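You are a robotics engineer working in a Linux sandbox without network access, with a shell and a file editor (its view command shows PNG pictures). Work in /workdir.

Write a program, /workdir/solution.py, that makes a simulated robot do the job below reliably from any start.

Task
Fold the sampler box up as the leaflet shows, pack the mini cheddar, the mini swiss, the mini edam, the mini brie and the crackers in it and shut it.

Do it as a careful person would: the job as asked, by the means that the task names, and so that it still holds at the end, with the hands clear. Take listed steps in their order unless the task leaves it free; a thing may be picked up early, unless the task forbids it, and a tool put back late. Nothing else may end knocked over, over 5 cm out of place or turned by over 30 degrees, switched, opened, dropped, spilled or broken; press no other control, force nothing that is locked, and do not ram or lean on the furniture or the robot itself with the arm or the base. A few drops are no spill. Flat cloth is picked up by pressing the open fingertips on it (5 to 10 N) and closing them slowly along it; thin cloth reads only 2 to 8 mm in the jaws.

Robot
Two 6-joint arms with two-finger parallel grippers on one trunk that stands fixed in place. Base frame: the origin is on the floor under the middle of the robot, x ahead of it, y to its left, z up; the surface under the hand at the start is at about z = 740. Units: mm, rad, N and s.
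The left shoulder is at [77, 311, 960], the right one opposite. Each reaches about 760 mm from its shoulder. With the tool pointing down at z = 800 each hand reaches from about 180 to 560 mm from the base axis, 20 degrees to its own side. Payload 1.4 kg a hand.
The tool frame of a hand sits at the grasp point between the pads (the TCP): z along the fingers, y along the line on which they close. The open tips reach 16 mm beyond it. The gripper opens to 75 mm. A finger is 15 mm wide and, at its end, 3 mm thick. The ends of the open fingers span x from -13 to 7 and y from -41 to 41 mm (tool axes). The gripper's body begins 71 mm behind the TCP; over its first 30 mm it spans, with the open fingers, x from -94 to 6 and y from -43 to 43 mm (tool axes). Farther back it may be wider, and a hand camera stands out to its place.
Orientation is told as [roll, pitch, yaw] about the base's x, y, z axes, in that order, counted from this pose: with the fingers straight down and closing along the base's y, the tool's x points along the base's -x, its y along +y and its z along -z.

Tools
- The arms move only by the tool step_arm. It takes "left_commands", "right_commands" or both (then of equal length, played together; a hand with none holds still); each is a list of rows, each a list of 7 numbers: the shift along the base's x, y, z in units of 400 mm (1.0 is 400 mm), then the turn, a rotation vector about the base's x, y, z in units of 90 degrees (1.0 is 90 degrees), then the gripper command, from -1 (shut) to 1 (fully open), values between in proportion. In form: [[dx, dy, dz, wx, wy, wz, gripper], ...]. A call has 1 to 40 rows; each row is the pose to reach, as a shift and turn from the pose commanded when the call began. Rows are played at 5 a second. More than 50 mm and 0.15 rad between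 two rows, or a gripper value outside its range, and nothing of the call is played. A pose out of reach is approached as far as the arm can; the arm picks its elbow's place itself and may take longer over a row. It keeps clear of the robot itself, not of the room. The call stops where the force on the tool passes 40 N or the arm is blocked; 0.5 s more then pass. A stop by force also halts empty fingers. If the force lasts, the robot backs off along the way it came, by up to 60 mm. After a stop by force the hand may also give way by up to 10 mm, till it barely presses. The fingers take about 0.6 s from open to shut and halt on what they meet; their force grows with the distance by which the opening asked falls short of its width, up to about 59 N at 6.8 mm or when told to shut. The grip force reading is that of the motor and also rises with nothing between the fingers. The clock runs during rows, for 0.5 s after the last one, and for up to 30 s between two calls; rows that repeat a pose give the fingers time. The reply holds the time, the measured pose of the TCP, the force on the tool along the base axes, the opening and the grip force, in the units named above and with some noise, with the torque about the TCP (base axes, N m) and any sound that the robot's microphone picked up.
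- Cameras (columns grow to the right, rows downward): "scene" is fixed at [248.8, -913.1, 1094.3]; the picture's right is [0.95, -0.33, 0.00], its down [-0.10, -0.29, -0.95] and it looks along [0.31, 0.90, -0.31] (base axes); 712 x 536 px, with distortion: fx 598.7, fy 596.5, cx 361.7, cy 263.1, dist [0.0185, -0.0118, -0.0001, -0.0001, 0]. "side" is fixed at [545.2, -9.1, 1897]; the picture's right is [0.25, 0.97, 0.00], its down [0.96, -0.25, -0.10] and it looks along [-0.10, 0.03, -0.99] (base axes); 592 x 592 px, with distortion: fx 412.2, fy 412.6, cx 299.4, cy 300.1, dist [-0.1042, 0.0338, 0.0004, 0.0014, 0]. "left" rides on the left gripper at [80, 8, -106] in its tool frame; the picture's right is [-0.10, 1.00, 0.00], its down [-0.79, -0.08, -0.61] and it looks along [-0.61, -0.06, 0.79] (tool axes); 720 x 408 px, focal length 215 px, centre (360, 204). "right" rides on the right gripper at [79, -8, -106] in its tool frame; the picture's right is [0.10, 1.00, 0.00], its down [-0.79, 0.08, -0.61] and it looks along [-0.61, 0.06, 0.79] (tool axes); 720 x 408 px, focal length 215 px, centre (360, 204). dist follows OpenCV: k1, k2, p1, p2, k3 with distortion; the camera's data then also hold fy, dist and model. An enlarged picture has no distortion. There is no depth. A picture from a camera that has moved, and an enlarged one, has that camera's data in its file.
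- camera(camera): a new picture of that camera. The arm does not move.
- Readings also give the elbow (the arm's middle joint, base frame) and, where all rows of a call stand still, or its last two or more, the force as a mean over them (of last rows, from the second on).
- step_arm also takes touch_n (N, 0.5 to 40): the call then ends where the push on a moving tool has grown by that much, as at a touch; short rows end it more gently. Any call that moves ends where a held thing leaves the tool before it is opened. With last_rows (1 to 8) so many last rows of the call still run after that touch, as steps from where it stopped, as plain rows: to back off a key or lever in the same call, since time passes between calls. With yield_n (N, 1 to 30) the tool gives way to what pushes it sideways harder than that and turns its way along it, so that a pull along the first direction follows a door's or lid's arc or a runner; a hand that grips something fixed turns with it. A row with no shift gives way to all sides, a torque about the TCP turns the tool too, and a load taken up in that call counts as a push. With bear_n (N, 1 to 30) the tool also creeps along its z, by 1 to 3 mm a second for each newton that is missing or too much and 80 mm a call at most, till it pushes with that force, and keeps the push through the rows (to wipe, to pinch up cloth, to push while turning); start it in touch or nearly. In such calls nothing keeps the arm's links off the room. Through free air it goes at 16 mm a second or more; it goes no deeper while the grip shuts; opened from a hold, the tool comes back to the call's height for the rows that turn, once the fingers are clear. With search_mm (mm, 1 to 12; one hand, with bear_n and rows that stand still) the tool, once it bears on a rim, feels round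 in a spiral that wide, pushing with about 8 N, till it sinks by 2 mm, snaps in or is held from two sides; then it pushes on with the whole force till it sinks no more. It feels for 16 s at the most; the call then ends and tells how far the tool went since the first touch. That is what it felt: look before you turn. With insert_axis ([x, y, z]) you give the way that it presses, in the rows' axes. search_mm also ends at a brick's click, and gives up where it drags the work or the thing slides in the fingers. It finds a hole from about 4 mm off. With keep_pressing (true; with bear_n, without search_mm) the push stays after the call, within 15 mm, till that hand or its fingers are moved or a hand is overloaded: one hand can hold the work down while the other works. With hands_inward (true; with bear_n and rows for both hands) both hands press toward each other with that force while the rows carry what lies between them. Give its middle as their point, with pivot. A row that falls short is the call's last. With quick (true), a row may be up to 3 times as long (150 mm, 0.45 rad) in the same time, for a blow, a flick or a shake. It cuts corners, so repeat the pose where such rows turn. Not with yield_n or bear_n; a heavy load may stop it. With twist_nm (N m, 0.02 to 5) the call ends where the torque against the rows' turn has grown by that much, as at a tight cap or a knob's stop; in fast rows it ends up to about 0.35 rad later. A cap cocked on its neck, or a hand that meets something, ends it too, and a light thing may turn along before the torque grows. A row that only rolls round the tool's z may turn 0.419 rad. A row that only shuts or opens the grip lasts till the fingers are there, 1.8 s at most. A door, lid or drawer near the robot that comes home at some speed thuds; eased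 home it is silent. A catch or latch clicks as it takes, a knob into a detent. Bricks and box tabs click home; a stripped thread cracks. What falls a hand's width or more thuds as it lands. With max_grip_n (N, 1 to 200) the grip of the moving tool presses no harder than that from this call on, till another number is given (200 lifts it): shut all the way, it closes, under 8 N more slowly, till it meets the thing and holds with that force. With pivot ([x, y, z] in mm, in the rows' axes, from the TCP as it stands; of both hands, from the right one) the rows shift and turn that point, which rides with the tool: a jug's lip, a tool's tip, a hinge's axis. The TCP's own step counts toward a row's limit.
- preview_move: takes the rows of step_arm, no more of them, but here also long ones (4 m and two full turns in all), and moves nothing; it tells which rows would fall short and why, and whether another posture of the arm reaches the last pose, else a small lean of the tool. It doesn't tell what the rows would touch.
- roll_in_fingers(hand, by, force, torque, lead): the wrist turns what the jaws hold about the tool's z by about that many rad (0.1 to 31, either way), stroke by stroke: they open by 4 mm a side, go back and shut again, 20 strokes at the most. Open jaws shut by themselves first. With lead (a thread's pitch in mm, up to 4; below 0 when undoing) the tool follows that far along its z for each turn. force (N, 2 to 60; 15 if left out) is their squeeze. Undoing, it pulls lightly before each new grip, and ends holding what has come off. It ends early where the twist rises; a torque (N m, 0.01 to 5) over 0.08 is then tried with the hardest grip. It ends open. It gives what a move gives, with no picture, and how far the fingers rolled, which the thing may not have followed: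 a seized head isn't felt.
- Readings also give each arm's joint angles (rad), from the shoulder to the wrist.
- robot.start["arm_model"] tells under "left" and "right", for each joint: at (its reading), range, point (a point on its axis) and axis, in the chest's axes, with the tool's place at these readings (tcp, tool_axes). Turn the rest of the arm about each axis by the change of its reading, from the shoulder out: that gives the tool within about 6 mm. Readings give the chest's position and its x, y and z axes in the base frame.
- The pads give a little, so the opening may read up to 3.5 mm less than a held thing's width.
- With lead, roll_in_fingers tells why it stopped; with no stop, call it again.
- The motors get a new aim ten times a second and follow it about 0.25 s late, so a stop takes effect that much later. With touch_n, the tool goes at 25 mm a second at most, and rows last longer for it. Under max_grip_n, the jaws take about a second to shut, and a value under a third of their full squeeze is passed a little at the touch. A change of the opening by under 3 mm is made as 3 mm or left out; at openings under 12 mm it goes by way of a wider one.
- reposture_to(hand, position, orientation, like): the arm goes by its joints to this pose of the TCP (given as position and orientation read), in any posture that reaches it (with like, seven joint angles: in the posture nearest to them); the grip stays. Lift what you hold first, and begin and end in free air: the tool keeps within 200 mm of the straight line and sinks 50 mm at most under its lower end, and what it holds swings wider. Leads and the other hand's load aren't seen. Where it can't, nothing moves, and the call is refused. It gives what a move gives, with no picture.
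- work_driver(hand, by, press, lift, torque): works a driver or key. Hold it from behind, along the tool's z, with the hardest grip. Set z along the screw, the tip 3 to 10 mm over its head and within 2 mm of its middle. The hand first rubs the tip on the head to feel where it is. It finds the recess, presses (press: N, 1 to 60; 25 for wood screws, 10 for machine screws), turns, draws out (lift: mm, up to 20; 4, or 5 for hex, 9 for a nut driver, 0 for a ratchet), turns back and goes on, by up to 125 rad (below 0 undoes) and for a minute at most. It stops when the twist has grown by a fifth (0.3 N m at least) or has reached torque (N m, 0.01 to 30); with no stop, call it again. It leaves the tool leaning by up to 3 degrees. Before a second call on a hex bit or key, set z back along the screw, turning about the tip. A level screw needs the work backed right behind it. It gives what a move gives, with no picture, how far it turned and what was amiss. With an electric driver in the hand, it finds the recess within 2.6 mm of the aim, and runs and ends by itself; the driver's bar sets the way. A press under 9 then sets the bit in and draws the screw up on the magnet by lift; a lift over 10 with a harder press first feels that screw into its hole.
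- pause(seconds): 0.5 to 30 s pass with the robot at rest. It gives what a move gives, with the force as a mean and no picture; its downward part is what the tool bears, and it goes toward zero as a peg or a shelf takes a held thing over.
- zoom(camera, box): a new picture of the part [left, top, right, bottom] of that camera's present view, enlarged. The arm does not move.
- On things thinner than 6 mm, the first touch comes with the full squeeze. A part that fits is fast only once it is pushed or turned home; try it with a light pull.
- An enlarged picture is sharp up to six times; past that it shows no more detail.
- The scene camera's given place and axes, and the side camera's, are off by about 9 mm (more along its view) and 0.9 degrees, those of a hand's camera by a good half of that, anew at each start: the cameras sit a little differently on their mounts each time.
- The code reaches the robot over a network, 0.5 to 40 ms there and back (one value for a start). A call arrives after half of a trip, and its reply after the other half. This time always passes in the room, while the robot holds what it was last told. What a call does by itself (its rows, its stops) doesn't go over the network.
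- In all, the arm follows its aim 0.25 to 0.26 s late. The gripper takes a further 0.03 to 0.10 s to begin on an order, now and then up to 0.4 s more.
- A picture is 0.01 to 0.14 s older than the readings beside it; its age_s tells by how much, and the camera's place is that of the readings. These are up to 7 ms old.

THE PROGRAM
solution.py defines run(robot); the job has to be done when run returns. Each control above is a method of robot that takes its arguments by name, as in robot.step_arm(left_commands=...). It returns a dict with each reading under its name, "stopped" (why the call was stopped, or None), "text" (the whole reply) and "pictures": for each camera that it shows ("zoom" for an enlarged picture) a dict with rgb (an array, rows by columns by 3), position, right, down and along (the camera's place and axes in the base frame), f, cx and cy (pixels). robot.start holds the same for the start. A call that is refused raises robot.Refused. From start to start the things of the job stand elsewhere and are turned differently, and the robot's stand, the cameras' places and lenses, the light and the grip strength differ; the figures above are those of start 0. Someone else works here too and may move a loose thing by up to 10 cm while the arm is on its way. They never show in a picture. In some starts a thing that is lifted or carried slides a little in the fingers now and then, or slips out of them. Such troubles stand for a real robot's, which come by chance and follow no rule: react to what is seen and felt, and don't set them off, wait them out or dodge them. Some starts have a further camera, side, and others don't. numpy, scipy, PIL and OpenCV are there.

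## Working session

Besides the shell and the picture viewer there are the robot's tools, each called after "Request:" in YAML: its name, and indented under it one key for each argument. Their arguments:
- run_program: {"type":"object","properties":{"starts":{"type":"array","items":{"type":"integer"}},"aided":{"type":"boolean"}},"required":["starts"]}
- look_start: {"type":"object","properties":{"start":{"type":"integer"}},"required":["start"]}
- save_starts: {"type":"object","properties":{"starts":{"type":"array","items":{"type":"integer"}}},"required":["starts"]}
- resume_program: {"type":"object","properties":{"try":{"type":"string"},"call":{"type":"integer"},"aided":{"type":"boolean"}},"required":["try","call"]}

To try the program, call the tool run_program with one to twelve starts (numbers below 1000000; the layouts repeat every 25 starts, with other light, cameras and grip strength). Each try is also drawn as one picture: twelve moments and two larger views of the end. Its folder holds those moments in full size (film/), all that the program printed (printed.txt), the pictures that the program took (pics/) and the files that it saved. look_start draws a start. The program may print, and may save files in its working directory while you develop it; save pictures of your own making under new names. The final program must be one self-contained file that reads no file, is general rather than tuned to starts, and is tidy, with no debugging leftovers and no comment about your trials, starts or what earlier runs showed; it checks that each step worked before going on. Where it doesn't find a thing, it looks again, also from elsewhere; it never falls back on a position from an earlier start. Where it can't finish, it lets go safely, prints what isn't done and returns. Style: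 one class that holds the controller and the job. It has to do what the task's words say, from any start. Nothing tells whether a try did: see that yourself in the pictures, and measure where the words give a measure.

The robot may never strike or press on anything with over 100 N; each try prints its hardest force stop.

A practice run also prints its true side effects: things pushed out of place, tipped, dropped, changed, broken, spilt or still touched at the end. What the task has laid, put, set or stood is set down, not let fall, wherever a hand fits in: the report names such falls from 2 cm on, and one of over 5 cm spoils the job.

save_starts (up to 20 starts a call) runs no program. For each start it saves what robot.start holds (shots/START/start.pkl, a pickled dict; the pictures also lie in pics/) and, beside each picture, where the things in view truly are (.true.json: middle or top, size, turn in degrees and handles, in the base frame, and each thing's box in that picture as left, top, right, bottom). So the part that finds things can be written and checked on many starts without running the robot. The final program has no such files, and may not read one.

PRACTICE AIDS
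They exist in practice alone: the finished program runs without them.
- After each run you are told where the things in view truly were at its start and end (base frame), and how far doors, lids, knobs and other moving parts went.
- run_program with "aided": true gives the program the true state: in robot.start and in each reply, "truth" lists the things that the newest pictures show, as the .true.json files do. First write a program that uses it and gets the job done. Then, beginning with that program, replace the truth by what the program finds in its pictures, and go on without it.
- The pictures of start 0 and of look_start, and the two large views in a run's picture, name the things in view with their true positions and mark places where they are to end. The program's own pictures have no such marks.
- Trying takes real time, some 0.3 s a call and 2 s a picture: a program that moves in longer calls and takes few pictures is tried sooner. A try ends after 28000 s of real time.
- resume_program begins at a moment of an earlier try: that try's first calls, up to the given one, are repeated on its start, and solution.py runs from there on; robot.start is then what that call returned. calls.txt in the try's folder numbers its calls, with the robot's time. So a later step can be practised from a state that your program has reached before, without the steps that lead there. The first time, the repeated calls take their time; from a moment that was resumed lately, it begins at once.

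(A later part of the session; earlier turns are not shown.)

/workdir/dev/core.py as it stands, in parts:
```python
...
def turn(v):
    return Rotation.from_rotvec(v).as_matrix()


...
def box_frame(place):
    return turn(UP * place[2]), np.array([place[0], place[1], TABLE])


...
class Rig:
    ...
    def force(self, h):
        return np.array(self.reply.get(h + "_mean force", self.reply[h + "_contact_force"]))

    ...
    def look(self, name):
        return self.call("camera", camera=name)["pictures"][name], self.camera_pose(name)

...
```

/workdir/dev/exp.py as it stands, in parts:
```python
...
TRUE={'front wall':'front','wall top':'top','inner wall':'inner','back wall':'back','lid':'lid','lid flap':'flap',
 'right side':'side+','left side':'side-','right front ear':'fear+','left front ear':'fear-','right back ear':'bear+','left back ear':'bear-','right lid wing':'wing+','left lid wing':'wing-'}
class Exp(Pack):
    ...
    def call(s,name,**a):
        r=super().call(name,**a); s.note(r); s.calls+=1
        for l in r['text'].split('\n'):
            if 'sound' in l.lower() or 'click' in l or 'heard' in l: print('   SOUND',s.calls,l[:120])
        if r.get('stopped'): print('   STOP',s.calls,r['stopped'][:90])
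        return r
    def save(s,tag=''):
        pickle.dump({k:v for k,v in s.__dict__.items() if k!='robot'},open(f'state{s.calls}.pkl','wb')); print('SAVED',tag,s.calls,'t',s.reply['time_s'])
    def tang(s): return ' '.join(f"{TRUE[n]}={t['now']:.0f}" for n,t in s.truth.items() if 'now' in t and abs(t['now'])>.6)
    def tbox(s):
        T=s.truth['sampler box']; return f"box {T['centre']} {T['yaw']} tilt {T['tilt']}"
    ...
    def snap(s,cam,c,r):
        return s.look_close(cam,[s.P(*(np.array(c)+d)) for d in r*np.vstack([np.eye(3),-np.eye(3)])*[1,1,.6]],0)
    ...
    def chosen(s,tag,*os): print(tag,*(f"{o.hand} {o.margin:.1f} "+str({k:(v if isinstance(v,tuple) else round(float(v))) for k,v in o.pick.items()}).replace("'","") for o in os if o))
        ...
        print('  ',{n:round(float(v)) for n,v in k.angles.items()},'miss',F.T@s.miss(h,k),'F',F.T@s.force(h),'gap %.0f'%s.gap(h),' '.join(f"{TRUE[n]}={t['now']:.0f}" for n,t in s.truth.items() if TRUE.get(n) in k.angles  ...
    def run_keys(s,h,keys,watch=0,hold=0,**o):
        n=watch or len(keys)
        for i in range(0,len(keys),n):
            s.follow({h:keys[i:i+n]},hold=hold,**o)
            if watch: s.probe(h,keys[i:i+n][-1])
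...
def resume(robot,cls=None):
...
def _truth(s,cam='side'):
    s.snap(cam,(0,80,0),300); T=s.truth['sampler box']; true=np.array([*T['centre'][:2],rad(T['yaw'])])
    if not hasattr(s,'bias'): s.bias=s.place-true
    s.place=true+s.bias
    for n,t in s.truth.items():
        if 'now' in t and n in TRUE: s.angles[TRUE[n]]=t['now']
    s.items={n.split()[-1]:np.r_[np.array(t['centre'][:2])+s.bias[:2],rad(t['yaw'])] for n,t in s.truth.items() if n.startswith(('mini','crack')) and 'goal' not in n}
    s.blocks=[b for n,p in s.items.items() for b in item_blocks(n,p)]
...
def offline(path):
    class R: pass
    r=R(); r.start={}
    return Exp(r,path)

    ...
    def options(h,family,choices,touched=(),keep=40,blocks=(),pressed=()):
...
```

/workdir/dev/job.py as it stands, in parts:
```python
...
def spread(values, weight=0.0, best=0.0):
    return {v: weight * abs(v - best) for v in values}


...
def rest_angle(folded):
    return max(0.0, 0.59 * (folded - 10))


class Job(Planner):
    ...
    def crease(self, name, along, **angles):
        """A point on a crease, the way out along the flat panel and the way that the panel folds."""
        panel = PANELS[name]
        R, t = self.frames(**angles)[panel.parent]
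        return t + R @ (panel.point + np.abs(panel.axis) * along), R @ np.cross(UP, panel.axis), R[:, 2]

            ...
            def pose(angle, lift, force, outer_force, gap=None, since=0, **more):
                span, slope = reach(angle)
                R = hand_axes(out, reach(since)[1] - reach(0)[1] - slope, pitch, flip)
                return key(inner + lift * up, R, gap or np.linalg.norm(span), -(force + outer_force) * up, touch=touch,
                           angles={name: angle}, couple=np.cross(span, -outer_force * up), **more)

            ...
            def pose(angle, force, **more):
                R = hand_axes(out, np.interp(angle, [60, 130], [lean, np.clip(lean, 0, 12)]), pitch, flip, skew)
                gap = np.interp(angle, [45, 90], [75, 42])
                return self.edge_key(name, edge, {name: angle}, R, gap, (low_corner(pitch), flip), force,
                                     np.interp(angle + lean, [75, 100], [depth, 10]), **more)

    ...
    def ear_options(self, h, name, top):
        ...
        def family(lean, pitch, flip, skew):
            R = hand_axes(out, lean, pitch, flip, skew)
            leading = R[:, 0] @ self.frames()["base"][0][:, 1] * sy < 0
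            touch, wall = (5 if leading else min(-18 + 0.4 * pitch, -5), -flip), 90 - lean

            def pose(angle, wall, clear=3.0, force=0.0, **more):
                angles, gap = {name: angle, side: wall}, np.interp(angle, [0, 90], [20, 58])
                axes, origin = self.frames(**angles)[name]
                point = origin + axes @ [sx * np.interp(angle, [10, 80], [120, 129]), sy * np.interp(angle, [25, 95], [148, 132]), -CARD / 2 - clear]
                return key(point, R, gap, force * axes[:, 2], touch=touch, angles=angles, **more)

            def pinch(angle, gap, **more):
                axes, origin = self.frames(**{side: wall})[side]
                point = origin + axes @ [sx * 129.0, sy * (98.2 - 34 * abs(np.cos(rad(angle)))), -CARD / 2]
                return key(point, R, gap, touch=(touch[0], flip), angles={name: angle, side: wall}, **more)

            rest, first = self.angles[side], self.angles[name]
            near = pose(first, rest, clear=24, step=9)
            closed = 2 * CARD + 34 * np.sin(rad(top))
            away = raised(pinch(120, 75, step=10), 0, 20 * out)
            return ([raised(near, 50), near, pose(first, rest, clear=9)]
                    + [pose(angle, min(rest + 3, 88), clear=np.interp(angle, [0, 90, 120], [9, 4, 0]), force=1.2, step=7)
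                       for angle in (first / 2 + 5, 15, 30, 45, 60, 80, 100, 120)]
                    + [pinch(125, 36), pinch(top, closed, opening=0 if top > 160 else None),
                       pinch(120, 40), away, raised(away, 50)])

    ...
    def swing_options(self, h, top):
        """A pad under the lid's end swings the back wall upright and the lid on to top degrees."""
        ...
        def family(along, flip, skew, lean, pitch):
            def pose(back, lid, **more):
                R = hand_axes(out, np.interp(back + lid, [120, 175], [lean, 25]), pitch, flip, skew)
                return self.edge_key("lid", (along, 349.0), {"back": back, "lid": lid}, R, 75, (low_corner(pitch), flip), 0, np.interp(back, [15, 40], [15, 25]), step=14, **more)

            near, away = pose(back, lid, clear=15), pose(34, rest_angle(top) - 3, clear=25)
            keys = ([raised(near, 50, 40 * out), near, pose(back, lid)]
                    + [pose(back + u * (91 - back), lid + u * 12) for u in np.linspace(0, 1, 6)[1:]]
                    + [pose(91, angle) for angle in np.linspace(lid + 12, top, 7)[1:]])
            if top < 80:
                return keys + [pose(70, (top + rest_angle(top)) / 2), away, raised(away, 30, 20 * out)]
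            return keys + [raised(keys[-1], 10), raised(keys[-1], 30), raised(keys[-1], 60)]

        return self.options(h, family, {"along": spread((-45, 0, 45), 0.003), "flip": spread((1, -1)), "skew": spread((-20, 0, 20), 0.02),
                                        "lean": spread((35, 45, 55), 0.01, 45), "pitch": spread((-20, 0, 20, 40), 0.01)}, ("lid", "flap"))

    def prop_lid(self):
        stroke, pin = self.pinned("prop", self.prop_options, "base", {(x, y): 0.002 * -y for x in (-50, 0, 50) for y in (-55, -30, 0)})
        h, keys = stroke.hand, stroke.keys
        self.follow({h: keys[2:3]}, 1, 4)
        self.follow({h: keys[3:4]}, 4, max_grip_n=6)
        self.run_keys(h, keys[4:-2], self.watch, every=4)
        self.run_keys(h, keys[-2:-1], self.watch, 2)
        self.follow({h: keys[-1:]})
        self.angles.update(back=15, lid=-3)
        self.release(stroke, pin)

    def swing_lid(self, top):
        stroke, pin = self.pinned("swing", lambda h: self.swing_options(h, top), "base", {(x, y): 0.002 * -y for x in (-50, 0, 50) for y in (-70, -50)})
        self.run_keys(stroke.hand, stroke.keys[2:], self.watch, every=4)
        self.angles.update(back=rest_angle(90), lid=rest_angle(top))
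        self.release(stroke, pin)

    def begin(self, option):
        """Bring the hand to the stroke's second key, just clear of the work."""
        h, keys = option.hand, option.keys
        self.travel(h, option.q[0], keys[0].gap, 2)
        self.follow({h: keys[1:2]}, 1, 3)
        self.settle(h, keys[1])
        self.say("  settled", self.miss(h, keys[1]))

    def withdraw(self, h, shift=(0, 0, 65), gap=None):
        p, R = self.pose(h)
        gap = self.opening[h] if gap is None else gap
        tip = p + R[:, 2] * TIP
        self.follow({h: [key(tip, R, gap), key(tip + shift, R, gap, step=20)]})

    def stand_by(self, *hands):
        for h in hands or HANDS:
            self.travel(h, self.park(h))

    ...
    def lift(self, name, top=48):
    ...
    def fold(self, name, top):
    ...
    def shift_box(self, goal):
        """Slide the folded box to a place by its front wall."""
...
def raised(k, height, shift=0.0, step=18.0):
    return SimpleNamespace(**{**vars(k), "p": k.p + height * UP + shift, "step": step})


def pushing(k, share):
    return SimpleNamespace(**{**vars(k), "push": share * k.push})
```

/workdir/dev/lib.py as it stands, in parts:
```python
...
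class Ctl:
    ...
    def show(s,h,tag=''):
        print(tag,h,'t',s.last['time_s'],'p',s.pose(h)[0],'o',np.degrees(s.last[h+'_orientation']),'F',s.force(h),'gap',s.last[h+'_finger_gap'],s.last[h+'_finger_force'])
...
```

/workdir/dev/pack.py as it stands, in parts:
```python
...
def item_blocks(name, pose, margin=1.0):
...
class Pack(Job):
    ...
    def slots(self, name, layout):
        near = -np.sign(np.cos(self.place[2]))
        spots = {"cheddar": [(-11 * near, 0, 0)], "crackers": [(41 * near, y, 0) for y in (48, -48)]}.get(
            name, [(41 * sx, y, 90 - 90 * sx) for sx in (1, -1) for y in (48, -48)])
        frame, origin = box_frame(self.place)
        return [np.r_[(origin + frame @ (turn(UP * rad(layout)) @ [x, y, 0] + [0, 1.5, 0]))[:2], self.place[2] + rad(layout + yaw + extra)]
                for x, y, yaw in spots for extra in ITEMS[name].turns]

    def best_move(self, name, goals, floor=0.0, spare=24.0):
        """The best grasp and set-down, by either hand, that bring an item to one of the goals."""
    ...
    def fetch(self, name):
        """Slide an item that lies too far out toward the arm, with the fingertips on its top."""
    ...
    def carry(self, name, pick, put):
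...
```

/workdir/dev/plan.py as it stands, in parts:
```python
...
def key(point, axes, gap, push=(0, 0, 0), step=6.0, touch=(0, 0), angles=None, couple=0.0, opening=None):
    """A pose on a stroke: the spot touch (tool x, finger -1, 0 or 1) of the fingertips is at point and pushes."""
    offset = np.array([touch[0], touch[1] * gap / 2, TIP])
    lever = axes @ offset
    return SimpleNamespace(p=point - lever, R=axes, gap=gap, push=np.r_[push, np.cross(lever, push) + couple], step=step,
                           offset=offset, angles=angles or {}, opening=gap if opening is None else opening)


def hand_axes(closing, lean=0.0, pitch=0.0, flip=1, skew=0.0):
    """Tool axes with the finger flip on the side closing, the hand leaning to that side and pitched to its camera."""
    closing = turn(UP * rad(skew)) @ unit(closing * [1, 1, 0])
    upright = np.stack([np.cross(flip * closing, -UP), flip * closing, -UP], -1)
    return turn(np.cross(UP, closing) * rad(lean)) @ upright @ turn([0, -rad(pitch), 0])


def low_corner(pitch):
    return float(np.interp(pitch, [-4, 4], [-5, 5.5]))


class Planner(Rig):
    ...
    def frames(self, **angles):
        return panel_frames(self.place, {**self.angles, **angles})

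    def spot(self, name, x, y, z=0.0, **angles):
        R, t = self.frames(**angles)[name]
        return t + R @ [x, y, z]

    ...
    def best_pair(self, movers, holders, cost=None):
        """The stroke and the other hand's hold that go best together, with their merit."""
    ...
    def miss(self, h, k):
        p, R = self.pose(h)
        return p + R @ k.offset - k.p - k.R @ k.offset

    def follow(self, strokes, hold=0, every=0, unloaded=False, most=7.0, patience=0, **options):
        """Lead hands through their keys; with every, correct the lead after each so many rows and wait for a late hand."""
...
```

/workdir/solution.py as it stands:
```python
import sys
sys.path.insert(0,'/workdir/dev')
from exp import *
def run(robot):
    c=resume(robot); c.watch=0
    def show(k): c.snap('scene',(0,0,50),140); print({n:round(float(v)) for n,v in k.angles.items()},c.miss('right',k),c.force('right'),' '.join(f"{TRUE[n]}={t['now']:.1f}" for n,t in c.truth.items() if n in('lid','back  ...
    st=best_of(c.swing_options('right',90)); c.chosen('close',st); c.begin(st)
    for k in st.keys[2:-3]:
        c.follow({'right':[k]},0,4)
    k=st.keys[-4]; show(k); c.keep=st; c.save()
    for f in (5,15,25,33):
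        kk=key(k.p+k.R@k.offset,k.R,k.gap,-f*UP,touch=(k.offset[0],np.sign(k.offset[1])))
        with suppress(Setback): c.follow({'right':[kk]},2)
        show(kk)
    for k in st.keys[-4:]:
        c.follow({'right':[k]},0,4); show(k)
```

```bash
cd /workdir
for r in 061 062 063 064 065 066 067 068 069; do echo "== $r"; tail -n +4 runs/${r}_start22/solution.py; ls runs/${r}_start22/state*; done
```

```text
== 061
def run(robot):
    c=resume(robot)
    def done(): c.sync(); print(' '.join(x for x in c.tang().split() if x[:2] in('wi','fl','li','ba')),c.tbox()); c.save()
    c.watch=1
    c.lift('wing+'); done()
    c.lift('wing-'); done()
    c.fold('wing-',174); done()
runs/061_start22/state842.pkl
runs/061_start22/state901.pkl
runs/061_start22/state974.pkl
== 062
def run(robot):
    c=resume(robot)
    def done(): c.sync(); print(' '.join(x for x in c.tang().split() if x[:2] in('wi','fl','li','ba')),c.tbox()); c.save()
    c.watch=0
    c.fold('wing+',172); done()
    c.lift('flap'); done()
    c.fold('flap',178); done()
runs/062_start22/state1067.pkl
runs/062_start22/state1102.pkl
runs/062_start22/state1169.pkl
== 063
def run(robot):
    c=resume(robot)
    def done(): c.sync(); print(' '.join(x for x in c.tang().split() if x[:2] in('wi','fl','li','ba')),c.tbox()); c.save()
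    c.watch=1
    c.fold('wing+',172); done()
runs/063_start22/state1252.pkl
== 064
def run(robot):
    c=resume(robot)
    def done(): c.sync(); print(' '.join(x for x in c.tang().split() if x[:2] in('wi','fl','li','ba','be')),c.tbox()); c.save()
    c.watch=2
    c.prop_lid(); done(); c.snap('scene',(0,150,50),250)
    c.swing_lid(13); done(); c.snap('scene',(0,150,50),250)
runs/064_start22/state1297.pkl
== 065
def run(robot):
    c=resume(robot)
    def done(): c.sync(); print(' '.join(x for x in c.tang().split() if x[:2] in('wi','fl','li','ba','be')),c.tbox()); c.save()
    c.watch=2
    c.prop_lid(); done(); c.snap('scene',(0,150,50),250)
    c.swing_lid(13); done(); c.snap('scene',(0,150,50),250)
runs/065_start22/state1303.pkl
runs/065_start22/state1379.pkl
== 066
def run(robot):
    c=resume(robot)
    for n in ('mini cheddar','mini swiss','mini edam','mini brie','crackers'):
        t=c.truth[n]; p=np.array(t['centre'],float); print(n,t)
        for cam in ('side','scene'):
            c.look_close(cam,[p+d for d in 50*np.vstack([np.eye(3),-np.eye(3)])],0)
    c.look('side'); c.look('scene')
== 067
def run(robot):
    c=resume(robot)
    def done(): c.look('side'); c.sync(); print(' '.join(x for x in c.tang().split() if x[:2] in('wi','fl','li','ba','be')),c.tbox(),{n:c.inb(np.r_[p[:2],0])[:2].round().tolist()+[round(np.degrees(p[2]-c.place[2]))%360] for n,p in c.items.items()}); c.save()
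    c.watch=0; done()
    c.shift_box(np.array([395.,0,np.pi])); done()
    used=[]
    for n in ('crackers','edam','swiss','brie','cheddar'):
        for k in range(3):
            c.blocks=[item_block(m,p) for m,p in c.items.items() if m!=n]
            sc,pick,put,goal=c.best_move(n,[g for g in c.slots(n,0) if all(np.linalg.norm(g[:2]-u[:2])>10 for u in used)],3,8)
            direct=sc>2
            if not direct:
                sy=np.sign(c.items[n][1])
                sc,pick,put,goal=c.best_move(n,[np.array([400,sy*y,rad(a)]) for y in (300,400) for a in (0,180,30,150,-30,210)])
            c.chosen(f'{n} {sc:.1f} {direct} {goal} -> {c.inb(np.r_[goal[:2],0])[:2]}',pick,put)
            c.carry(n,pick,put); done()
            if direct: used.append(goal); break
runs/067_start22/state1381.pkl
runs/067_start22/state1409.pkl
runs/067_start22/state1451.pkl
runs/067_start22/state1493.pkl
runs/067_start22/state1531.pkl
== 068
def run(robot):
    c=resume(robot)
    def done(): c.look('side'); c.sync(); print(' '.join(x for x in c.tang().split() if x[:2] in('wi','fl','li','ba','be')),c.tbox(),{n:c.inb(np.r_[p[:2],0])[:2].round().tolist()+[round(np.degrees(p[2]-c.place[2]))%360] for n,p in c.items.items()}); c.save()
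    c.watch=1
    used=[c.items[n] for n in ('crackers','edam','swiss')]
    c.blocks=[item_block(m,p) for m,p in c.items.items() if m!='brie']
    c.fetch('brie'); done(); print(c.items['brie'])
    for n in ('brie','cheddar'):
        for k in range(3):
            c.blocks=[item_block(m,p) for m,p in c.items.items() if m!=n]
            sc,pick,put,goal=c.best_move(n,[g for g in c.slots(n,0) if all(np.linalg.norm(g[:2]-u[:2])>20 for u in used)],3,8)
            direct=sc>2
            if not direct:
                sy=np.sign(c.items[n][1])
                sc,pick,put,goal=c.best_move(n,[np.array([400,sy*y,rad(a)]) for y in (300,400) for a in (180,150,210,120,240)])
            c.chosen(f'{n} {sc:.1f} {direct} {goal} -> {c.inb(np.r_[goal[:2],0])[:2]}',pick,put)
            c.carry(n,pick,put); done()
            if direct: used.append(goal); break
runs/068_start22/state1575.pkl
runs/068_start22/state1623.pkl
runs/068_start22/state1665.pkl
runs/068_start22/state1703.pkl
runs/068_start22/state1741.pkl
runs/068_start22/state1786.pkl
== 069
def run(robot):
    c=resume(robot)
    def done(): c.look('side'); c.sync(); print(' '.join(x for x in c.tang().split() if x[:2] in('wi','fl','li','ba','be')),c.tbox(),{n:c.inb(np.r_[p[:2],0])[:2].round().tolist()+[round(np.degrees(p[2]-c.place[2]))%360] for n,p in c.items.items()}); c.save()
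    c.watch=1; n='cheddar'
    c.blocks=[b for m,p in c.items.items() if m!=n for b in item_blocks(m,p)]
    sc,pick,put,goal=c.best_move(n,c.slots(n,0),3,8)
    c.chosen(f'{n} {sc:.1f}',pick,put)
    c.carry(n,pick,put); done()
    st=best_of(c.swing_options('right',90)); c.chosen('close',st); c.begin(st)
    for k in st.keys[2:]:
        c.follow({'right':[k]},0,4); c.snap('scene',(0,50,80),220); print({n:round(float(v)) for n,v in k.angles.items()},c.miss('right',k),c.force('right'),' '.join(x for x in c.tang().split() if x[:2] in('wi','fl','li','ba')),c.tbox())
    c.stand_by('right'); done()ls: cannot access 'runs/066_start22/state*': No such file or directory
ls: cannot access 'runs/069_start22/state*': No such file or directory
```

```bash
cd /workdir; python3 - <<'EOF'
s=open('dev/job.py').read()
s=s.replace('''            if top < 80:
                return keys + [pose(70, (top + rest_angle(top)) / 2), away, raised(away, 30, 20 * out)]
            return keys + [raised(keys[-1], 10), raised(keys[-1], 30), raised(keys[-1], 60)]

        return self.options(h, family, {"along": spread((-45, 0, 45), 0.003),''','''            if top < 40:
                return keys + [pose(70, (top + rest_angle(top)) / 2), away, raised(away, 30, 20 * out)]
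            return keys

        return self.options(h, family, {"along": spread((-62, -30, 0, 30, 62), 0.002),''')
s=s.replace('''    def prop_lid(self):''','''    def tuck_options(self, h):
        """One fingertip takes over the half-shut lid, the other folds the flap in; the first then presses the lid home."""
        out, rest = self.crease("front", 0)[1], self.angles["flap"]

        def family(along, flip, pitch, slant):
            def on_lid(lid, flap, behind, slant, clear=0.0, force=0.0, **more):
                angles = {"back": 90, "lid": lid, "flap": flap}
                return key(self.spot("lid", along, 347.5 - behind, -CARD / 2 - clear, **angles), hand_axes(out, slant + lid - 90, pitch, flip),
                           75, -force * UP, touch=(low_corner(pitch), -flip), angles=angles, **more)

            def on_flap(lid, flap, reach, force, clear):
                angles = {"back": 90, "lid": lid, "flap": flap}
                axes, origin = self.frames(**angles)["flap"]
                gap = min((reach * np.sin(rad(flap)) + CARD / 2 + clear) / np.sin(rad(slant)), 75)
                return key(origin + axes @ [along, 347.5 + reach, -CARD / 2], hand_axes(out, slant + lid - 90, pitch, flip), gap,
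                           force * axes[:, 2], 5, (low_corner(pitch), flip), angles)

            near, home = on_lid(58, rest, 22, slant, 12), on_lid(91, 90, 40, 18, force=7)
            return [raised(near, 45, 15 * out), near, on_lid(62, rest, 22, slant, step=4),
                    on_flap(63, rest, 36, 0, 0), on_flap(64, (rest + 106) / 2, 33, 4, 2), on_flap(66, 106, 30, 7, 4),
                    on_flap(73, 106, 30, 7, 4), on_flap(79, 104, 28, 6, 2),
                    on_lid(80, 97, 40, 18), on_lid(86, 95, 40, 18, force=3), home, pushing(home, 0), raised(pushing(home, 0), 55)]

        return self.options(h, family, {"along": spread((-50, -25, 0, 25, 50), 0.003), "flip": spread((1, -1)), "slant": spread((36, 45), 0.02, 36),
                                        "pitch": spread((-30, -15, 0, 15, 30), 0.01)}, ("lid", "flap"), pressed=("front", "top", "inner"))

    def brace_options(self, h, along):
        """The closed fingers stand behind the upright back wall."""
        out, angles = self.crease("back", 0)[1], {"back": 90, "lid": 62}
        point = self.spot("back", along, 141.0, -CARD / 2 - 3, **angles)

        def family(tilt, spin, skew):
            R = hand_axes(out, tilt, skew=skew) @ turn(UP * rad(spin))
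            near = key(point + 14 * out, R, 0, step=12, angles=angles)
            return [raised(near, 55, 35 * out), near, key(point, R, 0, step=4, angles=angles), key(point, R, 0, -7 * out, angles=angles)]

        return self.options(h, family, {"tilt": spread((28, 38, 48), 0.01, 38), "spin": spread(range(0, 360, 45)),
                                        "skew": spread((-25, 0, 25), 0.01)}, ("back", "lid"), pressed=("side+", "side-", "bear+", "bear-"))

    def plan_shut(self):
        rear = "right" if np.cos(self.place[2]) < 0 else "left"
        tucks = self.tuck_options(OTHER[rear])
        takeovers = [SimpleNamespace(**{**vars(o), "q": o.q[:3], "sent": o.sent[:3]}) for o in tucks]
        first, tuck, swing = self.best_pair(takeovers, self.swing_options(rear, 58))
        tuck = next(o for o in tucks if o.pick is tuck.pick)
        second, _, brace = self.best_pair([tuck], self.brace_options(rear, tuck.pick["along"]))
        self.chosen(f"shut {first:.1f} {second:.1f}", swing, tuck, brace)
        return swing, tuck, brace

    def shut(self):
        swing, tuck, brace = self.plan_shut()
        rear, h = swing.hand, tuck.hand
        self.begin(swing)
        self.follow({rear: swing.keys[2:]}, 0, 4)
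        self.angles.update(back=90, lid=58)
        self.show(rear, swing.keys[-1])
        self.begin(tuck)
        self.follow({h: tuck.keys[2:3]}, 1, 3)
        self.show(h, tuck.keys[2])
        self.withdraw(rear, -45 * swing.keys[-1].R[:, 2])
        self.begin(brace)
        self.follow({rear: brace.keys[2:3]}, 1, 3)
        self.show(rear, brace.keys[2])
        self.keep = swing, tuck, brace
        self.save()
        self.tuck(*self.keep)

    def tuck(self, swing, tuck, brace):
        rear, h = swing.hand, tuck.hand
        for k in tuck.keys[3:9]:
            share = np.linalg.norm(k.push[:2]) / np.linalg.norm(brace.keys[-1].push[:2])
            self.follow({h: [k], rear: [pushing(brace.keys[-1], share)]}, 1, 3, most=4)
            self.show(h, k)
        for k in tuck.keys[9:]:
            self.follow({h: [k]}, 1)
            self.show(h, k)
        self.follow({rear: brace.keys[1::-1]})
        self.angles.update(lid=90, flap=90)
        self.stand_by()

    def prop_lid(self):''')
open('dev/job.py','w').write(s)
s=open('dev/exp.py').read()
s=s.replace('''    def run_keys(''','''    def show(s,h,k):
        s.snap('scene',(0,0,60),130); s.snap('side',(0,0,60),130); F=box_frame(s.place)[0]
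        print({n:round(float(v)) for n,v in k.angles.items()},h,F.T@s.miss(h,k),F.T@s.force(h),'gap %.0f/%.0f'%(s.gap(h),k.gap),' '.join(f"{TRUE[n]}={t['now']:.1f}" for n,t in s.truth.items() if n in('lid','back wall','lid flap')),s.tbox()[4:-7])
    def run_keys(''')
open('dev/exp.py','w').write(s)
EOF
cat > dev/t3.py <<'EOF'
from exp import *
c=offline('/workdir/runs/070_start22/state1832.pkl'); c.blocks=[]; c.angles['flap']=57
for pl in ([395,0],[420,0],[400,50],[420,113],[370,0]):
    c.place=np.array([*pl,np.pi]); t=time.time(); print(pl)
    try: c.plan_shut()
    except Exception as e: print(e); c.why(c.tuck_options,'left')
    print(time.time()-t)
EOF
cd dev; python3 t3.py
```

```text
[395, 0]
shut 0.7 3.8 right 1.7 {along: 62, flip: -1, skew: 0, lean: 55, pitch: 20} left 1.2 {along: -50, flip: 1, slant: 45, pitch: 0} right 4.0 {tilt: 38, spin: 90, skew: 0}
2.240570306777954
[420, 0]
shut -0.2 3.8 right 1.9 {along: 62, flip: -1, skew: 0, lean: 55, pitch: 20} left 1.2 {along: -25, flip: 1, slant: 45, pitch: 0} right 4.0 {tilt: 38, spin: 90, skew: 0}
2.240708827972412
[400, 50]
shut 0.7 3.8 right 1.9 {along: 62, flip: -1, skew: 0, lean: 55, pitch: 20} left 1.3 {along: -50, flip: 1, slant: 45, pitch: 0} right 4.0 {tilt: 38, spin: 90, skew: 0}
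2.253518581390381
[420, 113]
shut 0.7 2.5 right 1.9 {along: 62, flip: -1, skew: 0, lean: 55, pitch: 20} left 0.7 {along: -50, flip: 1, slant: 45, pitch: 0} right 4.0 {tilt: 38, spin: 90, skew: 0}
2.20035719871521
[370, 0]
shut -0.3 4.2 right 1.9 {along: 30, flip: -1, skew: 0, lean: 55, pitch: 20} left 2.0 {along: -50, flip: 1, slant: 45, pitch: 0} right 2.7 {tilt: 38, spin: 270, skew: 0}
2.224395513534546
```

```bash
cd /workdir; python3 - <<'EOF'
s=open('dev/job.py').read()
s=s.replace("R = hand_axes(out, np.interp(back + lid, [120, 175], [lean, 25]), pitch, flip, skew)","R = hand_axes(out, lean, pitch, flip, skew)")
s=s.replace("near, home = on_lid(58, rest, 22, slant, 12)","near, home = on_lid(58, rest, 20, 60, 12)").replace("on_lid(62, rest, 22, slant, step=4)","on_lid(62, rest, 20, 56, step=4)")
open('dev/job.py','w').write(s)
EOF
cd dev; python3 t3.py
```

```text
[395, 0]
shut 3.5 4.5 right 1.7 {along: 62, flip: -1, skew: 0, lean: 55, pitch: 20} left 2.6 {along: -50, flip: 1, slant: 36, pitch: 0} right 3.1 {tilt: 48, spin: 270, skew: 0}
2.1777234077453613
[420, 0]
shut 3.5 4.2 right 1.9 {along: 62, flip: -1, skew: 0, lean: 55, pitch: 20} left 1.7 {along: -50, flip: 1, slant: 36, pitch: 0} right 2.9 {tilt: 38, spin: 270, skew: 0}
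2.1593377590179443
[400, 50]
shut 3.5 4.2 right 1.9 {along: 62, flip: -1, skew: 0, lean: 55, pitch: 20} left 2.6 {along: -50, flip: 1, slant: 36, pitch: 0} right 4.9 {tilt: 48, spin: 225, skew: 0}
2.19846773147583
[420, 113]
shut 3.5 4.0 right 1.9 {along: 62, flip: -1, skew: 0, lean: 55, pitch: 20} left 1.6 {along: -50, flip: 1, slant: 36, pitch: 0} right 4.9 {tilt: 48, spin: 225, skew: 0}
2.189199447631836
[370, 0]
shut 2.4 4.6 right 1.6 {along: 62, flip: -1, skew: -20, lean: 45, pitch: 0} left 2.6 {along: -50, flip: 1, slant: 36, pitch: 0} right 2.7 {tilt: 38, spin: 270, skew: 0}
2.190774440765381
```

```bash
cd /workdir; cat > solution.py <<'EOF'
import sys
sys.path.insert(0,'/workdir/dev')
from exp import *
def run(robot):
    c=resume(robot); c.watch=0
    def done(): c.sync(); print(' '.join(x for x in c.tang().split() if x[:2] in('wi','fl','li','ba')),c.tbox()); c.save()
    c.fold('wing+',172); done()
    c.lift('flap'); done()
    c.fold('flap',106); done()
    c.prop_lid(); done()
    c.swing_lid(13); done()
    c.shut(); done(); c.call('pause',seconds=20); done()
EOF
```

```text
(no output)
```

Request:
resume_program:
  try: "061_start22"
  call: 974
  aided: true

```text
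start 22: the program ran to its end; ended at 1110 s after 356 calls; force stops 0; side effects: none; picture: runs/073_start22/film.png
truly, at the start (base frame, mm): sampler box middle [417.0, -21.0, 741.0], turned 174.0 degrees; mini cheddar middle [511.0, 260.0, 751.0], turned 85.0 degrees; sampler box inside top [417.0, -23.0, 743.0], turned 174.0 degrees; mini swiss middle [404.0, -555.0, 751.0], turned -16.0 degrees; mini edam middle [383.0, 271.0, 751.0], turned -17.0 degrees; mini brie middle [673.0, 206.0, 751.0], turned -32.0 degrees; crackers middle [508.0, -542.0, 751.0], turned 56.0 degrees; sampler box right front ear middle [307.0, 118.0, 741.0], turned to -0.0 degrees (shut 90.0, open 0.0); sampler box right side middle [294.0, -9.0, 741.0], turned to 0.0 degrees (shut 90.0, open 0.0); sampler box front wall middle [430.0, 107.0, 741.0], turned to -0.0 degrees (shut 90.0, open 0.0); sampler box wall top middle [432.0, 136.0, 741.0], turned to -0.0 degrees (shut 90.0, open 0.0); sampler box inner wall middle [435.0, 166.0, 741.0], turned to 0.0 degrees (shut 90.0, open 0.0); sampler box lid flap middle [380.0, -389.0, 741.0], turned to 0.0 degrees (shut 90.0, open 0.0); sampler box right back ear middle [282.0, -136.0, 741.0], turned to 0.0 degrees (shut 90.0, open 0.0); sampler box left front ear middle [552.0, 94.0, 741.0], turned to -0.0 degrees (shut 90.0, open 0.0); sampler box left side middle [539.0, -33.0, 741.0], turned to 0.0 degrees (shut 90.0, open 0.0)
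truly, at the end (base frame, mm): sampler box middle [444.0, 178.0, 741.0], turned 127.0 degrees; mini cheddar middle [530.0, 299.0, 751.0], turned 69.0 degrees; sampler box inside top [442.0, 177.0, 743.0], turned 127.0 degrees; mini swiss middle [404.0, -555.0, 751.0], turned -16.0 degrees; mini edam middle [426.0, 349.0, 751.0], turned -15.0 degrees; mini brie middle [673.0, 206.0, 751.0], turned -32.0 degrees; crackers middle [508.0, -542.0, 751.0], turned 56.0 degrees; sampler box right side middle [385.0, 256.0, 768.0], turned to 88.7 degrees (shut 90.0, open 0.0); sampler box right front ear middle [481.0, 292.0, 769.0], turned to 89.6 degrees (shut 90.0, open 0.0); sampler box right back ear middle [323.0, 172.0, 769.0], turned to 86.4 degrees (shut 90.0, open 0.0); sampler box right lid wing middle [221.0, 120.0, 847.0], turned to 98.6 degrees (shut 90.0, open 0.0); sampler box wall top middle [522.0, 238.0, 795.0], turned to 78.9 degrees (shut 90.0, open 0.0); sampler box inner wall middle [519.0, 236.0, 770.0], turned to 100.2 degrees (shut 90.0, open 0.0); sampler box front wall middle [524.0, 240.0, 768.0], turned to 89.6 degrees (shut 90.0, open 0.0); sampler box back wall middle [344.0, 103.0, 755.0], turned to 29.7 degrees (shut 90.0, open 0.0)
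truly, parts that move: sampler box right front ear turns from 90 (shut) to 0 (open) degrees: -0 at the start, -71.1 to 172 on the way, 89.6 at the end; sampler box right side turns from 90 (shut) to 0 (open) degrees: 0 at the start, 0 to 158.4 on the way, 88.7 at the end; sampler box front wall turns from 90 (shut) to 0 (open) degrees: -0 at the start, -0.7 to 91.3 on the way, 89.6 at the end; sampler box wall top turns from 90 (shut) to 0 (open) degrees: -0 at the start, -0 to 81.3 on the way, 78.9 at the end; sampler box inner wall turns from 90 (shut) to 0 (open) degrees: 0 at the start, 0 to 123.4 on the way, 100.2 at the end; sampler box lid flap turns from 90 (shut) to 0 (open) degrees: 0 at the start, 0 to 118.1 on the way, 59.9 at the end; sampler box right back ear turns from 90 (shut) to 0 (open) degrees: 0 at the start, -71 to 172 on the way, 86.4 at the end; sampler box left front ear turns from 90 (shut) to 0 (open) degrees: -0 at the start, -74.1 to 164.4 on the way, 89.6 at the end
flip: -1, skew: 0, lean: 45, pitch: 0} left 2.2 {spot: (0, -50), heading: 0, pitch: 30}
  settled [-0.3  0.2 -0.2]
flap=60 wing+=99 lid=-1 wing-=96 back=14 box [420.0, 113.0, 741.0] -178.0 tilt 0
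SAVED  1209 t 1019.4
shut 3.5 4.1 right 2.0 {along: 62, flip: -1, skew: 0, lean: 55, pitch: 20} left 2.0 {along: -50, flip: 1, slant: 36, pitch: 0} right 4.9 {tilt: 48, spin: 225, skew: 0}
  settled [ 0.2 -0.  -0.5]
{'back': 91, 'lid': 58} right [-8.5 -5.8 13.6] [1.3 3.3 2. ] gap 75/75 flap=60.6 lid=30.3 back=90.5 [403.0, 194.0, 741.0] 160.0
  settled [-0.2 -0.  -0.8]
{'back': 90, 'lid': 62, 'flap': 60} left [ 2.3  0.7 -2.6] [-0.5  0.8  1.6] gap 75/75 flap=60.5 lid=26.5 back=90.5 [425.0, 177.0, 741.0] 121.0
  settled [ 0.1  0.9 -0.1]
{'back': 90, 'lid': 62} right [-4.1 -1.   4.5] [3.7 1.5 1.6] gap 0/0 flap=60.4 lid=21.1 back=90.5 [444.0, 178.0, 741.0] 127.0
SAVED  1271 t 1061.5
{'back': 90, 'lid': 63, 'flap': 60} left [0.9 1.6 3.7] [2.5 0.  0.1] gap 57/55 flap=60.4 lid=21.1 back=90.5 [444.0, 178.0, 741.0] 127.0
{'back': 90, 'lid': 64, 'flap': 83} left [ 2.2 12.6 -5. ] [-0.5  0.7  0.6] gap 60/62 flap=60.4 lid=21.1 back=90.5 [444.0, 178.0, 741.0] 127.0
{'back': 90, 'lid': 66, 'flap': 106} left [-3.3  8.6  0.1] [-3.8  0.9  0.6] gap 60/58 flap=60.4 lid=21.1 back=90.5 [444.0, 178.0, 741.0] 127.0
{'back': 90, 'lid': 73, 'flap': 106} left [ 1.8 12.3  5.2] [-1.   0.1  0.9] gap 60/58 flap=60.4 lid=21.1 back=90.5 [444.0, 178.0, 741.0] 127.0
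{'back': 90, 'lid': 79, 'flap': 104} left [1.2 4.9 3.1] [-0.3  0.7  1.3] gap 51/52 flap=60.4 lid=21.1 back=90.5 [444.0, 178.0, 741.0] 127.0
{'back': 90, 'lid': 80, 'flap': 97} left [ -0.9 -17.8  -4.9] [ 3.5 -1.3 -0.3] gap 75/75 flap=60.4 lid=21.1 back=90.5 [444.0, 178.0, 741.0] 127.0
{'back': 90, 'lid': 86, 'flap': 95} left [ 2.5 -8.4 -9.8] [-0.7  0.5  0.1] gap 75/75 flap=60.4 lid=21.1 back=90.5 [444.0, 178.0, 741.0] 127.0
{'back': 90, 'lid': 91, 'flap': 90} left [ 2.7 -9.2 -5.2] [-0.5  1.2 13.4] gap 74/75 flap=60.4 lid=21.1 back=90.5 [444.0, 178.0, 741.0] 127.0
{'back': 90, 'lid': 91, 'flap': 90} left [ 1.7 -7.2 -1.3] [-3.1  0.3 -1.2] gap 75/75 flap=60.4 lid=21.1 back=90.5 [444.0, 178.0, 741.0] 127.0
{'back': 90, 'lid': 91, 'flap': 90} left [-0.8 -1.   1.3] [ 0.6 -0.3 -1.8] gap 75/75 flap=60.4 lid=21.1 back=90.5 [444.0, 178.0, 741.0] 127.0
flap=60 wing+=99 lid=9 wing-=96 back=30 box [444.0, 178.0, 741.0] 127.0 tilt 0
SAVED  1328 t 1089.5
flap=60 wing+=99 lid=9 wing-=96 back=30 box [444.0, 178.0, 741.0] 127.0 tilt 0
SAVED  1330 t 1110.0
```

```bash
cd /workdir; head -30 runs/073_start22/printed.txt | cut -c1-220
```

```text
fold wing+ 2.2 right 1.0 {along: 312, flip: -1, skew: 0, lean: 28, pitch: 0} left 4.4 {spot: (-20, 181), heading: 336, pitch: 30}
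  settled [ 0.4 -0.7  0. ]
   {'wing+': 172} miss [-5.7  0.4  1.8] F [0.4 4.9 8.8] gap 42 wing+=172 
flap=14 wing+=99 wing-=96 box [419.0, 112.0, 742.0] -178.0 tilt 0
SAVED  1031 t 854.6
lift flap right 4.1 {along: 32, flip: -1, pitch: 0}
  settled [-1.5  0.2 -0.6]
  nipped 53.8 56.57958995963119
  nipped 48.6 56.57958995963119
flap=24 wing+=99 wing-=96 box [419.0, 114.0, 742.0] -178.0 tilt 0
SAVED  1068 t 884.9
fold flap 4.1 right 3.6 {along: -32, flip: -1, skew: 0, lean: 28, pitch: 0} left 4.4 {spot: (0, 196), heading: 336, pitch: 30}
  settled [0.7 0.2 0.6]
   {'flap': 106} miss [ 0.1  2.1 -0.5] F [0.2 3.5 1.2] gap 43 flap=105 
flap=60 wing+=99 wing-=96 box [420.0, 113.0, 742.0] -178.0 tilt 0
SAVED  1119 t 931.7
prop 4.0 right 1.2 {sx: 1, flip: 1, pitch: 0, along: 270} left 4.0 {spot: (50, 0), heading: 288, pitch: 0}
  settled [ 0.1 -0.  -0.8]
flap=60 wing+=99 lid=-2 wing-=96 back=14 box [419.0, 113.0, 741.0] -178.0 tilt 0
SAVED  1158 t 971.3
swing 4.2 right 2.1 {along: 0, flip: -1, skew: 0, lean: 45, pitch: 0} left 2.2 {spot: (0, -50), heading: 0, pitch: 30}
  settled [-0.3  0.2 -0.2]
flap=60 wing+=99 lid=-1 wing-=96 back=14 box [420.0, 113.0, 741.0] -178.0 tilt 0
SAVED  1209 t 1019.4
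shut 3.5 4.1 right 2.0 {along: 62, flip: -1, skew: 0, lean: 55, pitch: 20} left 2.0 {along: -50, flip: 1, slant: 36, pitch: 0} right 4.9 {tilt: 48, spin: 225, skew: 0}
  settled [ 0.2 -0.  -0.5]
{'back': 91, 'lid': 58} right [-8.5 -5.8 13.6] [1.3 3.3 2. ] gap 75/75 flap=60.6 lid=30.3 back=90.5 [403.0, 194.0, 741.0] 160.0
  settled [-0.2 -0.  -0.8]
{'back': 90, 'lid': 62, 'flap': 60} left [ 2.3  0.7 -2.6] [-0.5  0.8  1.6] gap 75/75 flap=60.5 lid=26.5 back=90.5 [425.0, 177.0, 741.0] 121.0
  settled [ 0.1  0.9 -0.1]
```

```bash
cd /workdir; python3 - <<'EOF'
s=open('dev/exp.py').read()
s=s.replace("""    s.snap(cam,(0,80,0),300); T=""","""    s.truth={n:t for n,t in s.truth.items() if n not in TRUE}; s.snap('scene',(0,80,0),300); s.look(cam); T=""")
open('dev/exp.py','w').write(s)
EOF
cat > solution.py <<'EOF'
import sys
sys.path.insert(0,'/workdir/dev')
from exp import *
def run(robot):
    c=resume(robot); c.watch=0; c.probe=lambda *a:None
    def done(): 
        c.sync(); print(' '.join(x for x in c.tang().split() if x[:2] in('wi','fl','li','ba')),c.tbox()); p=c.__dict__.pop('probe'); c.save(); c.probe=p
    c.angles['back']=33; done()
    c.shift_box(np.array([395.,0,np.pi])); done()
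    used=[]
    c.blocks=[b for m,p in c.items.items() if m!='brie' for b in item_blocks(m,p)]
    c.fetch('brie'); done()
    for n in ('crackers','edam','swiss','brie','cheddar'):
        for k in range(3):
            c.blocks=[b for m,p in c.items.items() if m!=n for b in item_blocks(m,p,-3)]
            sc,pick,put,goal=c.best_move(n,[g for g in c.slots(n,0) if all(np.linalg.norm(g[:2]-u[:2])>20 for u in used)],3,8)
            direct=sc>2
            if not direct:
                sy=np.sign(c.items[n][1])
                sc,pick,put,goal=c.best_move(n,[np.array([400,sy*y,rad(a)]) for y in (300,400) for a in (180,150,210,120,240)])
            c.chosen(f'{n} {sc:.1f} {direct}',pick)
            c.carry(n,pick,put); done()
            if direct: used.append(goal); break
    del c.probe; c.blocks=[]
    c.shut(); c.probe=None; done(); c.call('pause',seconds=20); done()
EOF
```

```text
(no output)
```

Request:
resume_program:
  try: "073_start22"
  call: 1209
  aided: true

```text
start 22: the program ran to its end; ended at 1357 s after 431 calls; force stops 0; side effects: none; picture: runs/074_start22/film.png
truly, at the start (base frame, mm): sampler box middle [417.0, -21.0, 741.0], turned 174.0 degrees; mini cheddar middle [511.0, 260.0, 751.0], turned 85.0 degrees; sampler box inside top [417.0, -23.0, 743.0], turned 174.0 degrees; mini swiss middle [404.0, -555.0, 751.0], turned -16.0 degrees; mini edam middle [383.0, 271.0, 751.0], turned -17.0 degrees; mini brie middle [673.0, 206.0, 751.0], turned -32.0 degrees; crackers middle [508.0, -542.0, 751.0], turned 56.0 degrees; sampler box right front ear middle [307.0, 118.0, 741.0], turned to -0.0 degrees (shut 90.0, open 0.0); sampler box right side middle [294.0, -9.0, 741.0], turned to 0.0 degrees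 (shut 90.0, open 0.0); sampler box front wall middle [430.0, 107.0, 741.0], turned to -0.0 degrees (shut 90.0, open 0.0); sampler box wall top middle [432.0, 136.0, 741.0], turned to -0.0 degrees (shut 90.0, open 0.0); sampler box inner wall middle [435.0, 166.0, 741.0], turned to 0.0 degrees (shut 90.0, open 0.0); sampler box lid flap middle [380.0, -389.0, 741.0], turned to 0.0 degrees (shut 90.0, open 0.0); sampler box right back ear middle [282.0, -136.0, 741.0], turned to 0.0 degrees (shut 90.0, open 0.0); sampler box left front ear middle [552.0, 94.0, 741.0], turned to -0.0 degrees (shut 90.0, open 0.0); sampler box left side middle [539.0, -33.0, 741.0], turned to 0.0 degrees (shut 90.0, open 0.0)
truly, at the end (base frame, mm): sampler box middle [399.0, 32.0, 741.0], turned -176.0 degrees; mini cheddar middle [412.0, 27.0, 754.0], turned -176.0 degrees; mini edam middle [441.0, -17.0, 754.0], turned 3.0 degrees; mini brie middle [356.0, 72.0, 754.0], turned -176.0 degrees; sampler box wall top middle [393.0, 130.0, 795.0], turned to 76.7 degrees (shut 90.0, open 0.0); sampler box front wall middle [392.0, 133.0, 768.0], turned to 89.6 degrees (shut 90.0, open 0.0); sampler box inner wall middle [393.0, 126.0, 770.0], turned to 102.3 degrees (shut 90.0, open 0.0); sampler box lid flap middle [393.0, 123.0, 766.0], turned to 88.0 degrees (shut 90.0, open 0.0)
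truly, parts that move: sampler box right front ear turns from 90 (shut) to 0 (open) degrees: -0 at the start, -0 to 89.6 on the way, 89.6 at the end; sampler box right side turns from 90 (shut) to 0 (open) degrees: 0 at the start, 0 to 89.5 on the way, 89.5 at the end; sampler box front wall turns from 90 (shut) to 0 (open) degrees: -0 at the start, -0 to 89.7 on the way, 89.6 at the end; sampler box wall top turns from 90 (shut) to 0 (open) degrees: -0 at the start, -0 to 78.1 on the way, 76.7 at the end; sampler box inner wall turns from 90 (shut) to 0 (open) degrees: 0 at the start, 0 to 102.4 on the way, 102.3 at the end; sampler box lid flap turns from 90 (shut) to 0 (open) degrees: 0 at the start, 0 to 138.9 on the way, 88 at the end; sampler box right back ear turns from 90 (shut) to 0 (open) degrees: 0 at the start, 0 to 90 on the way, 89.6 at the end; sampler box left front ear turns from 90 (shut) to 0 (open) degrees: -0 at the start, -0 to -0 on the way, -0 at the end
401.0, 2.0, 741.0] -179.0 tilt 0
SAVED  1495 t 1252.3
shut 3.5 4.5 right 1.9 {along: 62, flip: -1, skew: 0, lean: 55, pitch: 20} left 2.6 {along: -50, flip: 1, slant: 36, pitch: 0} right 3.1 {tilt: 48, spin: 270, skew: 0}
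  settled [ 1.2 -0.7  0.4]
{'back': 91, 'lid': 58} right [-2.1 -0.4  1. ] [-1.6  1.   1.8] gap 74/75 flap=59.5 lid=59.3 back=90.5 [401.0, 2.0, 741.0] -179.0
  settled [-0.4 -0.1 -0.6]
{'back': 90, 'lid': 62, 'flap': 60} left [-0.4  1.8  2.8] [0.4 0.3 2.1] gap 75/75 flap=57.8 lid=60.5 back=90.5 [401.0, 2.0, 741.0] -179.0
  settled [1.7 0.1 1.8]
{'back': 90, 'lid': 62} right [-0.4  2.   0.7] [-0.1  2.1  0.4] gap 0/0 flap=57.8 lid=61.2 back=90.5 [401.0, 2.0, 741.0] -179.0
SAVED  1573 t 1302.4
{'back': 90, 'lid': 63, 'flap': 60} left [-0.9 -2.   0.4] [ 2.9 -1.7 -0.2] gap 55/55 flap=58.7 lid=62.6 back=90.5 [401.0, 2.0, 741.0] -179.0
{'back': 90, 'lid': 64, 'flap': 83} left [ 1.7  4.6 -3.3] [ 3.4 -4.8  1.2] gap 61/62 flap=101.0 lid=62.8 back=90.3 [401.0, 6.0, 741.0] -178.0
{'back': 90, 'lid': 66, 'flap': 106} left [ 1.8 18.6  1. ] [-3.6 -0.2  1.5] gap 58/58 flap=131.1 lid=59.1 back=89.9 [401.0, 6.0, 741.0] -178.0
   STOP 1595 stopped in row 2 (left hand): the held thing left the tool; the commanded pose is now the 
{'back': 90, 'lid': 73, 'flap': 106} left [-0.5 21.1 11.2] [-4.2  2.4  1.1] gap 58/58 flap=128.8 lid=58.6 back=90.5 [402.0, 14.0, 741.0] -179.0
   STOP 1602 stopped in row 3 (left hand): the held thing left the tool; the commanded pose is now the 
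{'back': 90, 'lid': 79, 'flap': 104} left [ 5.2 10.8  7.6] [-2.   0.9  2.1] gap 51/52 flap=138.9 lid=70.5 back=90.5 [399.0, 21.0, 741.0] -178.0
{'back': 90, 'lid': 80, 'flap': 97} left [  4.9 -19.3  -3.2] [ 4.8 -1.3  0.9] gap 75/75 flap=95.8 lid=80.2 back=90.4 [399.0, 33.0, 741.0] -176.0
{'back': 90, 'lid': 86, 'flap': 95} left [  4.  -20.3 -15.3] [-4.4  0.7  2.8] gap 75/75 flap=88.7 lid=91.6 back=90.3 [399.0, 33.0, 741.0] -176.0
{'back': 90, 'lid': 91, 'flap': 90} left [  4.4 -18.6  -1.4] [-2.1 -2.  11.2] gap 75/75 flap=88.3 lid=92.0 back=90.0 [399.0, 33.0, 741.0] -176.0
{'back': 90, 'lid': 91, 'flap': 90} left [  4.  -16.4  -1. ] [ 3.8 -2.3  4.1] gap 75/75 flap=88.0 lid=92.2 back=89.8 [399.0, 32.0, 741.0] -176.0
{'back': 90, 'lid': 91, 'flap': 90} left [  1.5 -10.3  -5.8] [-1.  -0.6 -0.8] gap 75/75 flap=88.0 lid=92.2 back=89.8 [399.0, 32.0, 741.0] -176.0
flap=88 box [399.0, 32.0, 741.0] -176.0 tilt 0
SAVED  1637 t 1336.1
flap=88 box [399.0, 32.0, 741.0] -176.0 tilt 0
SAVED  1640 t 1356.6
```

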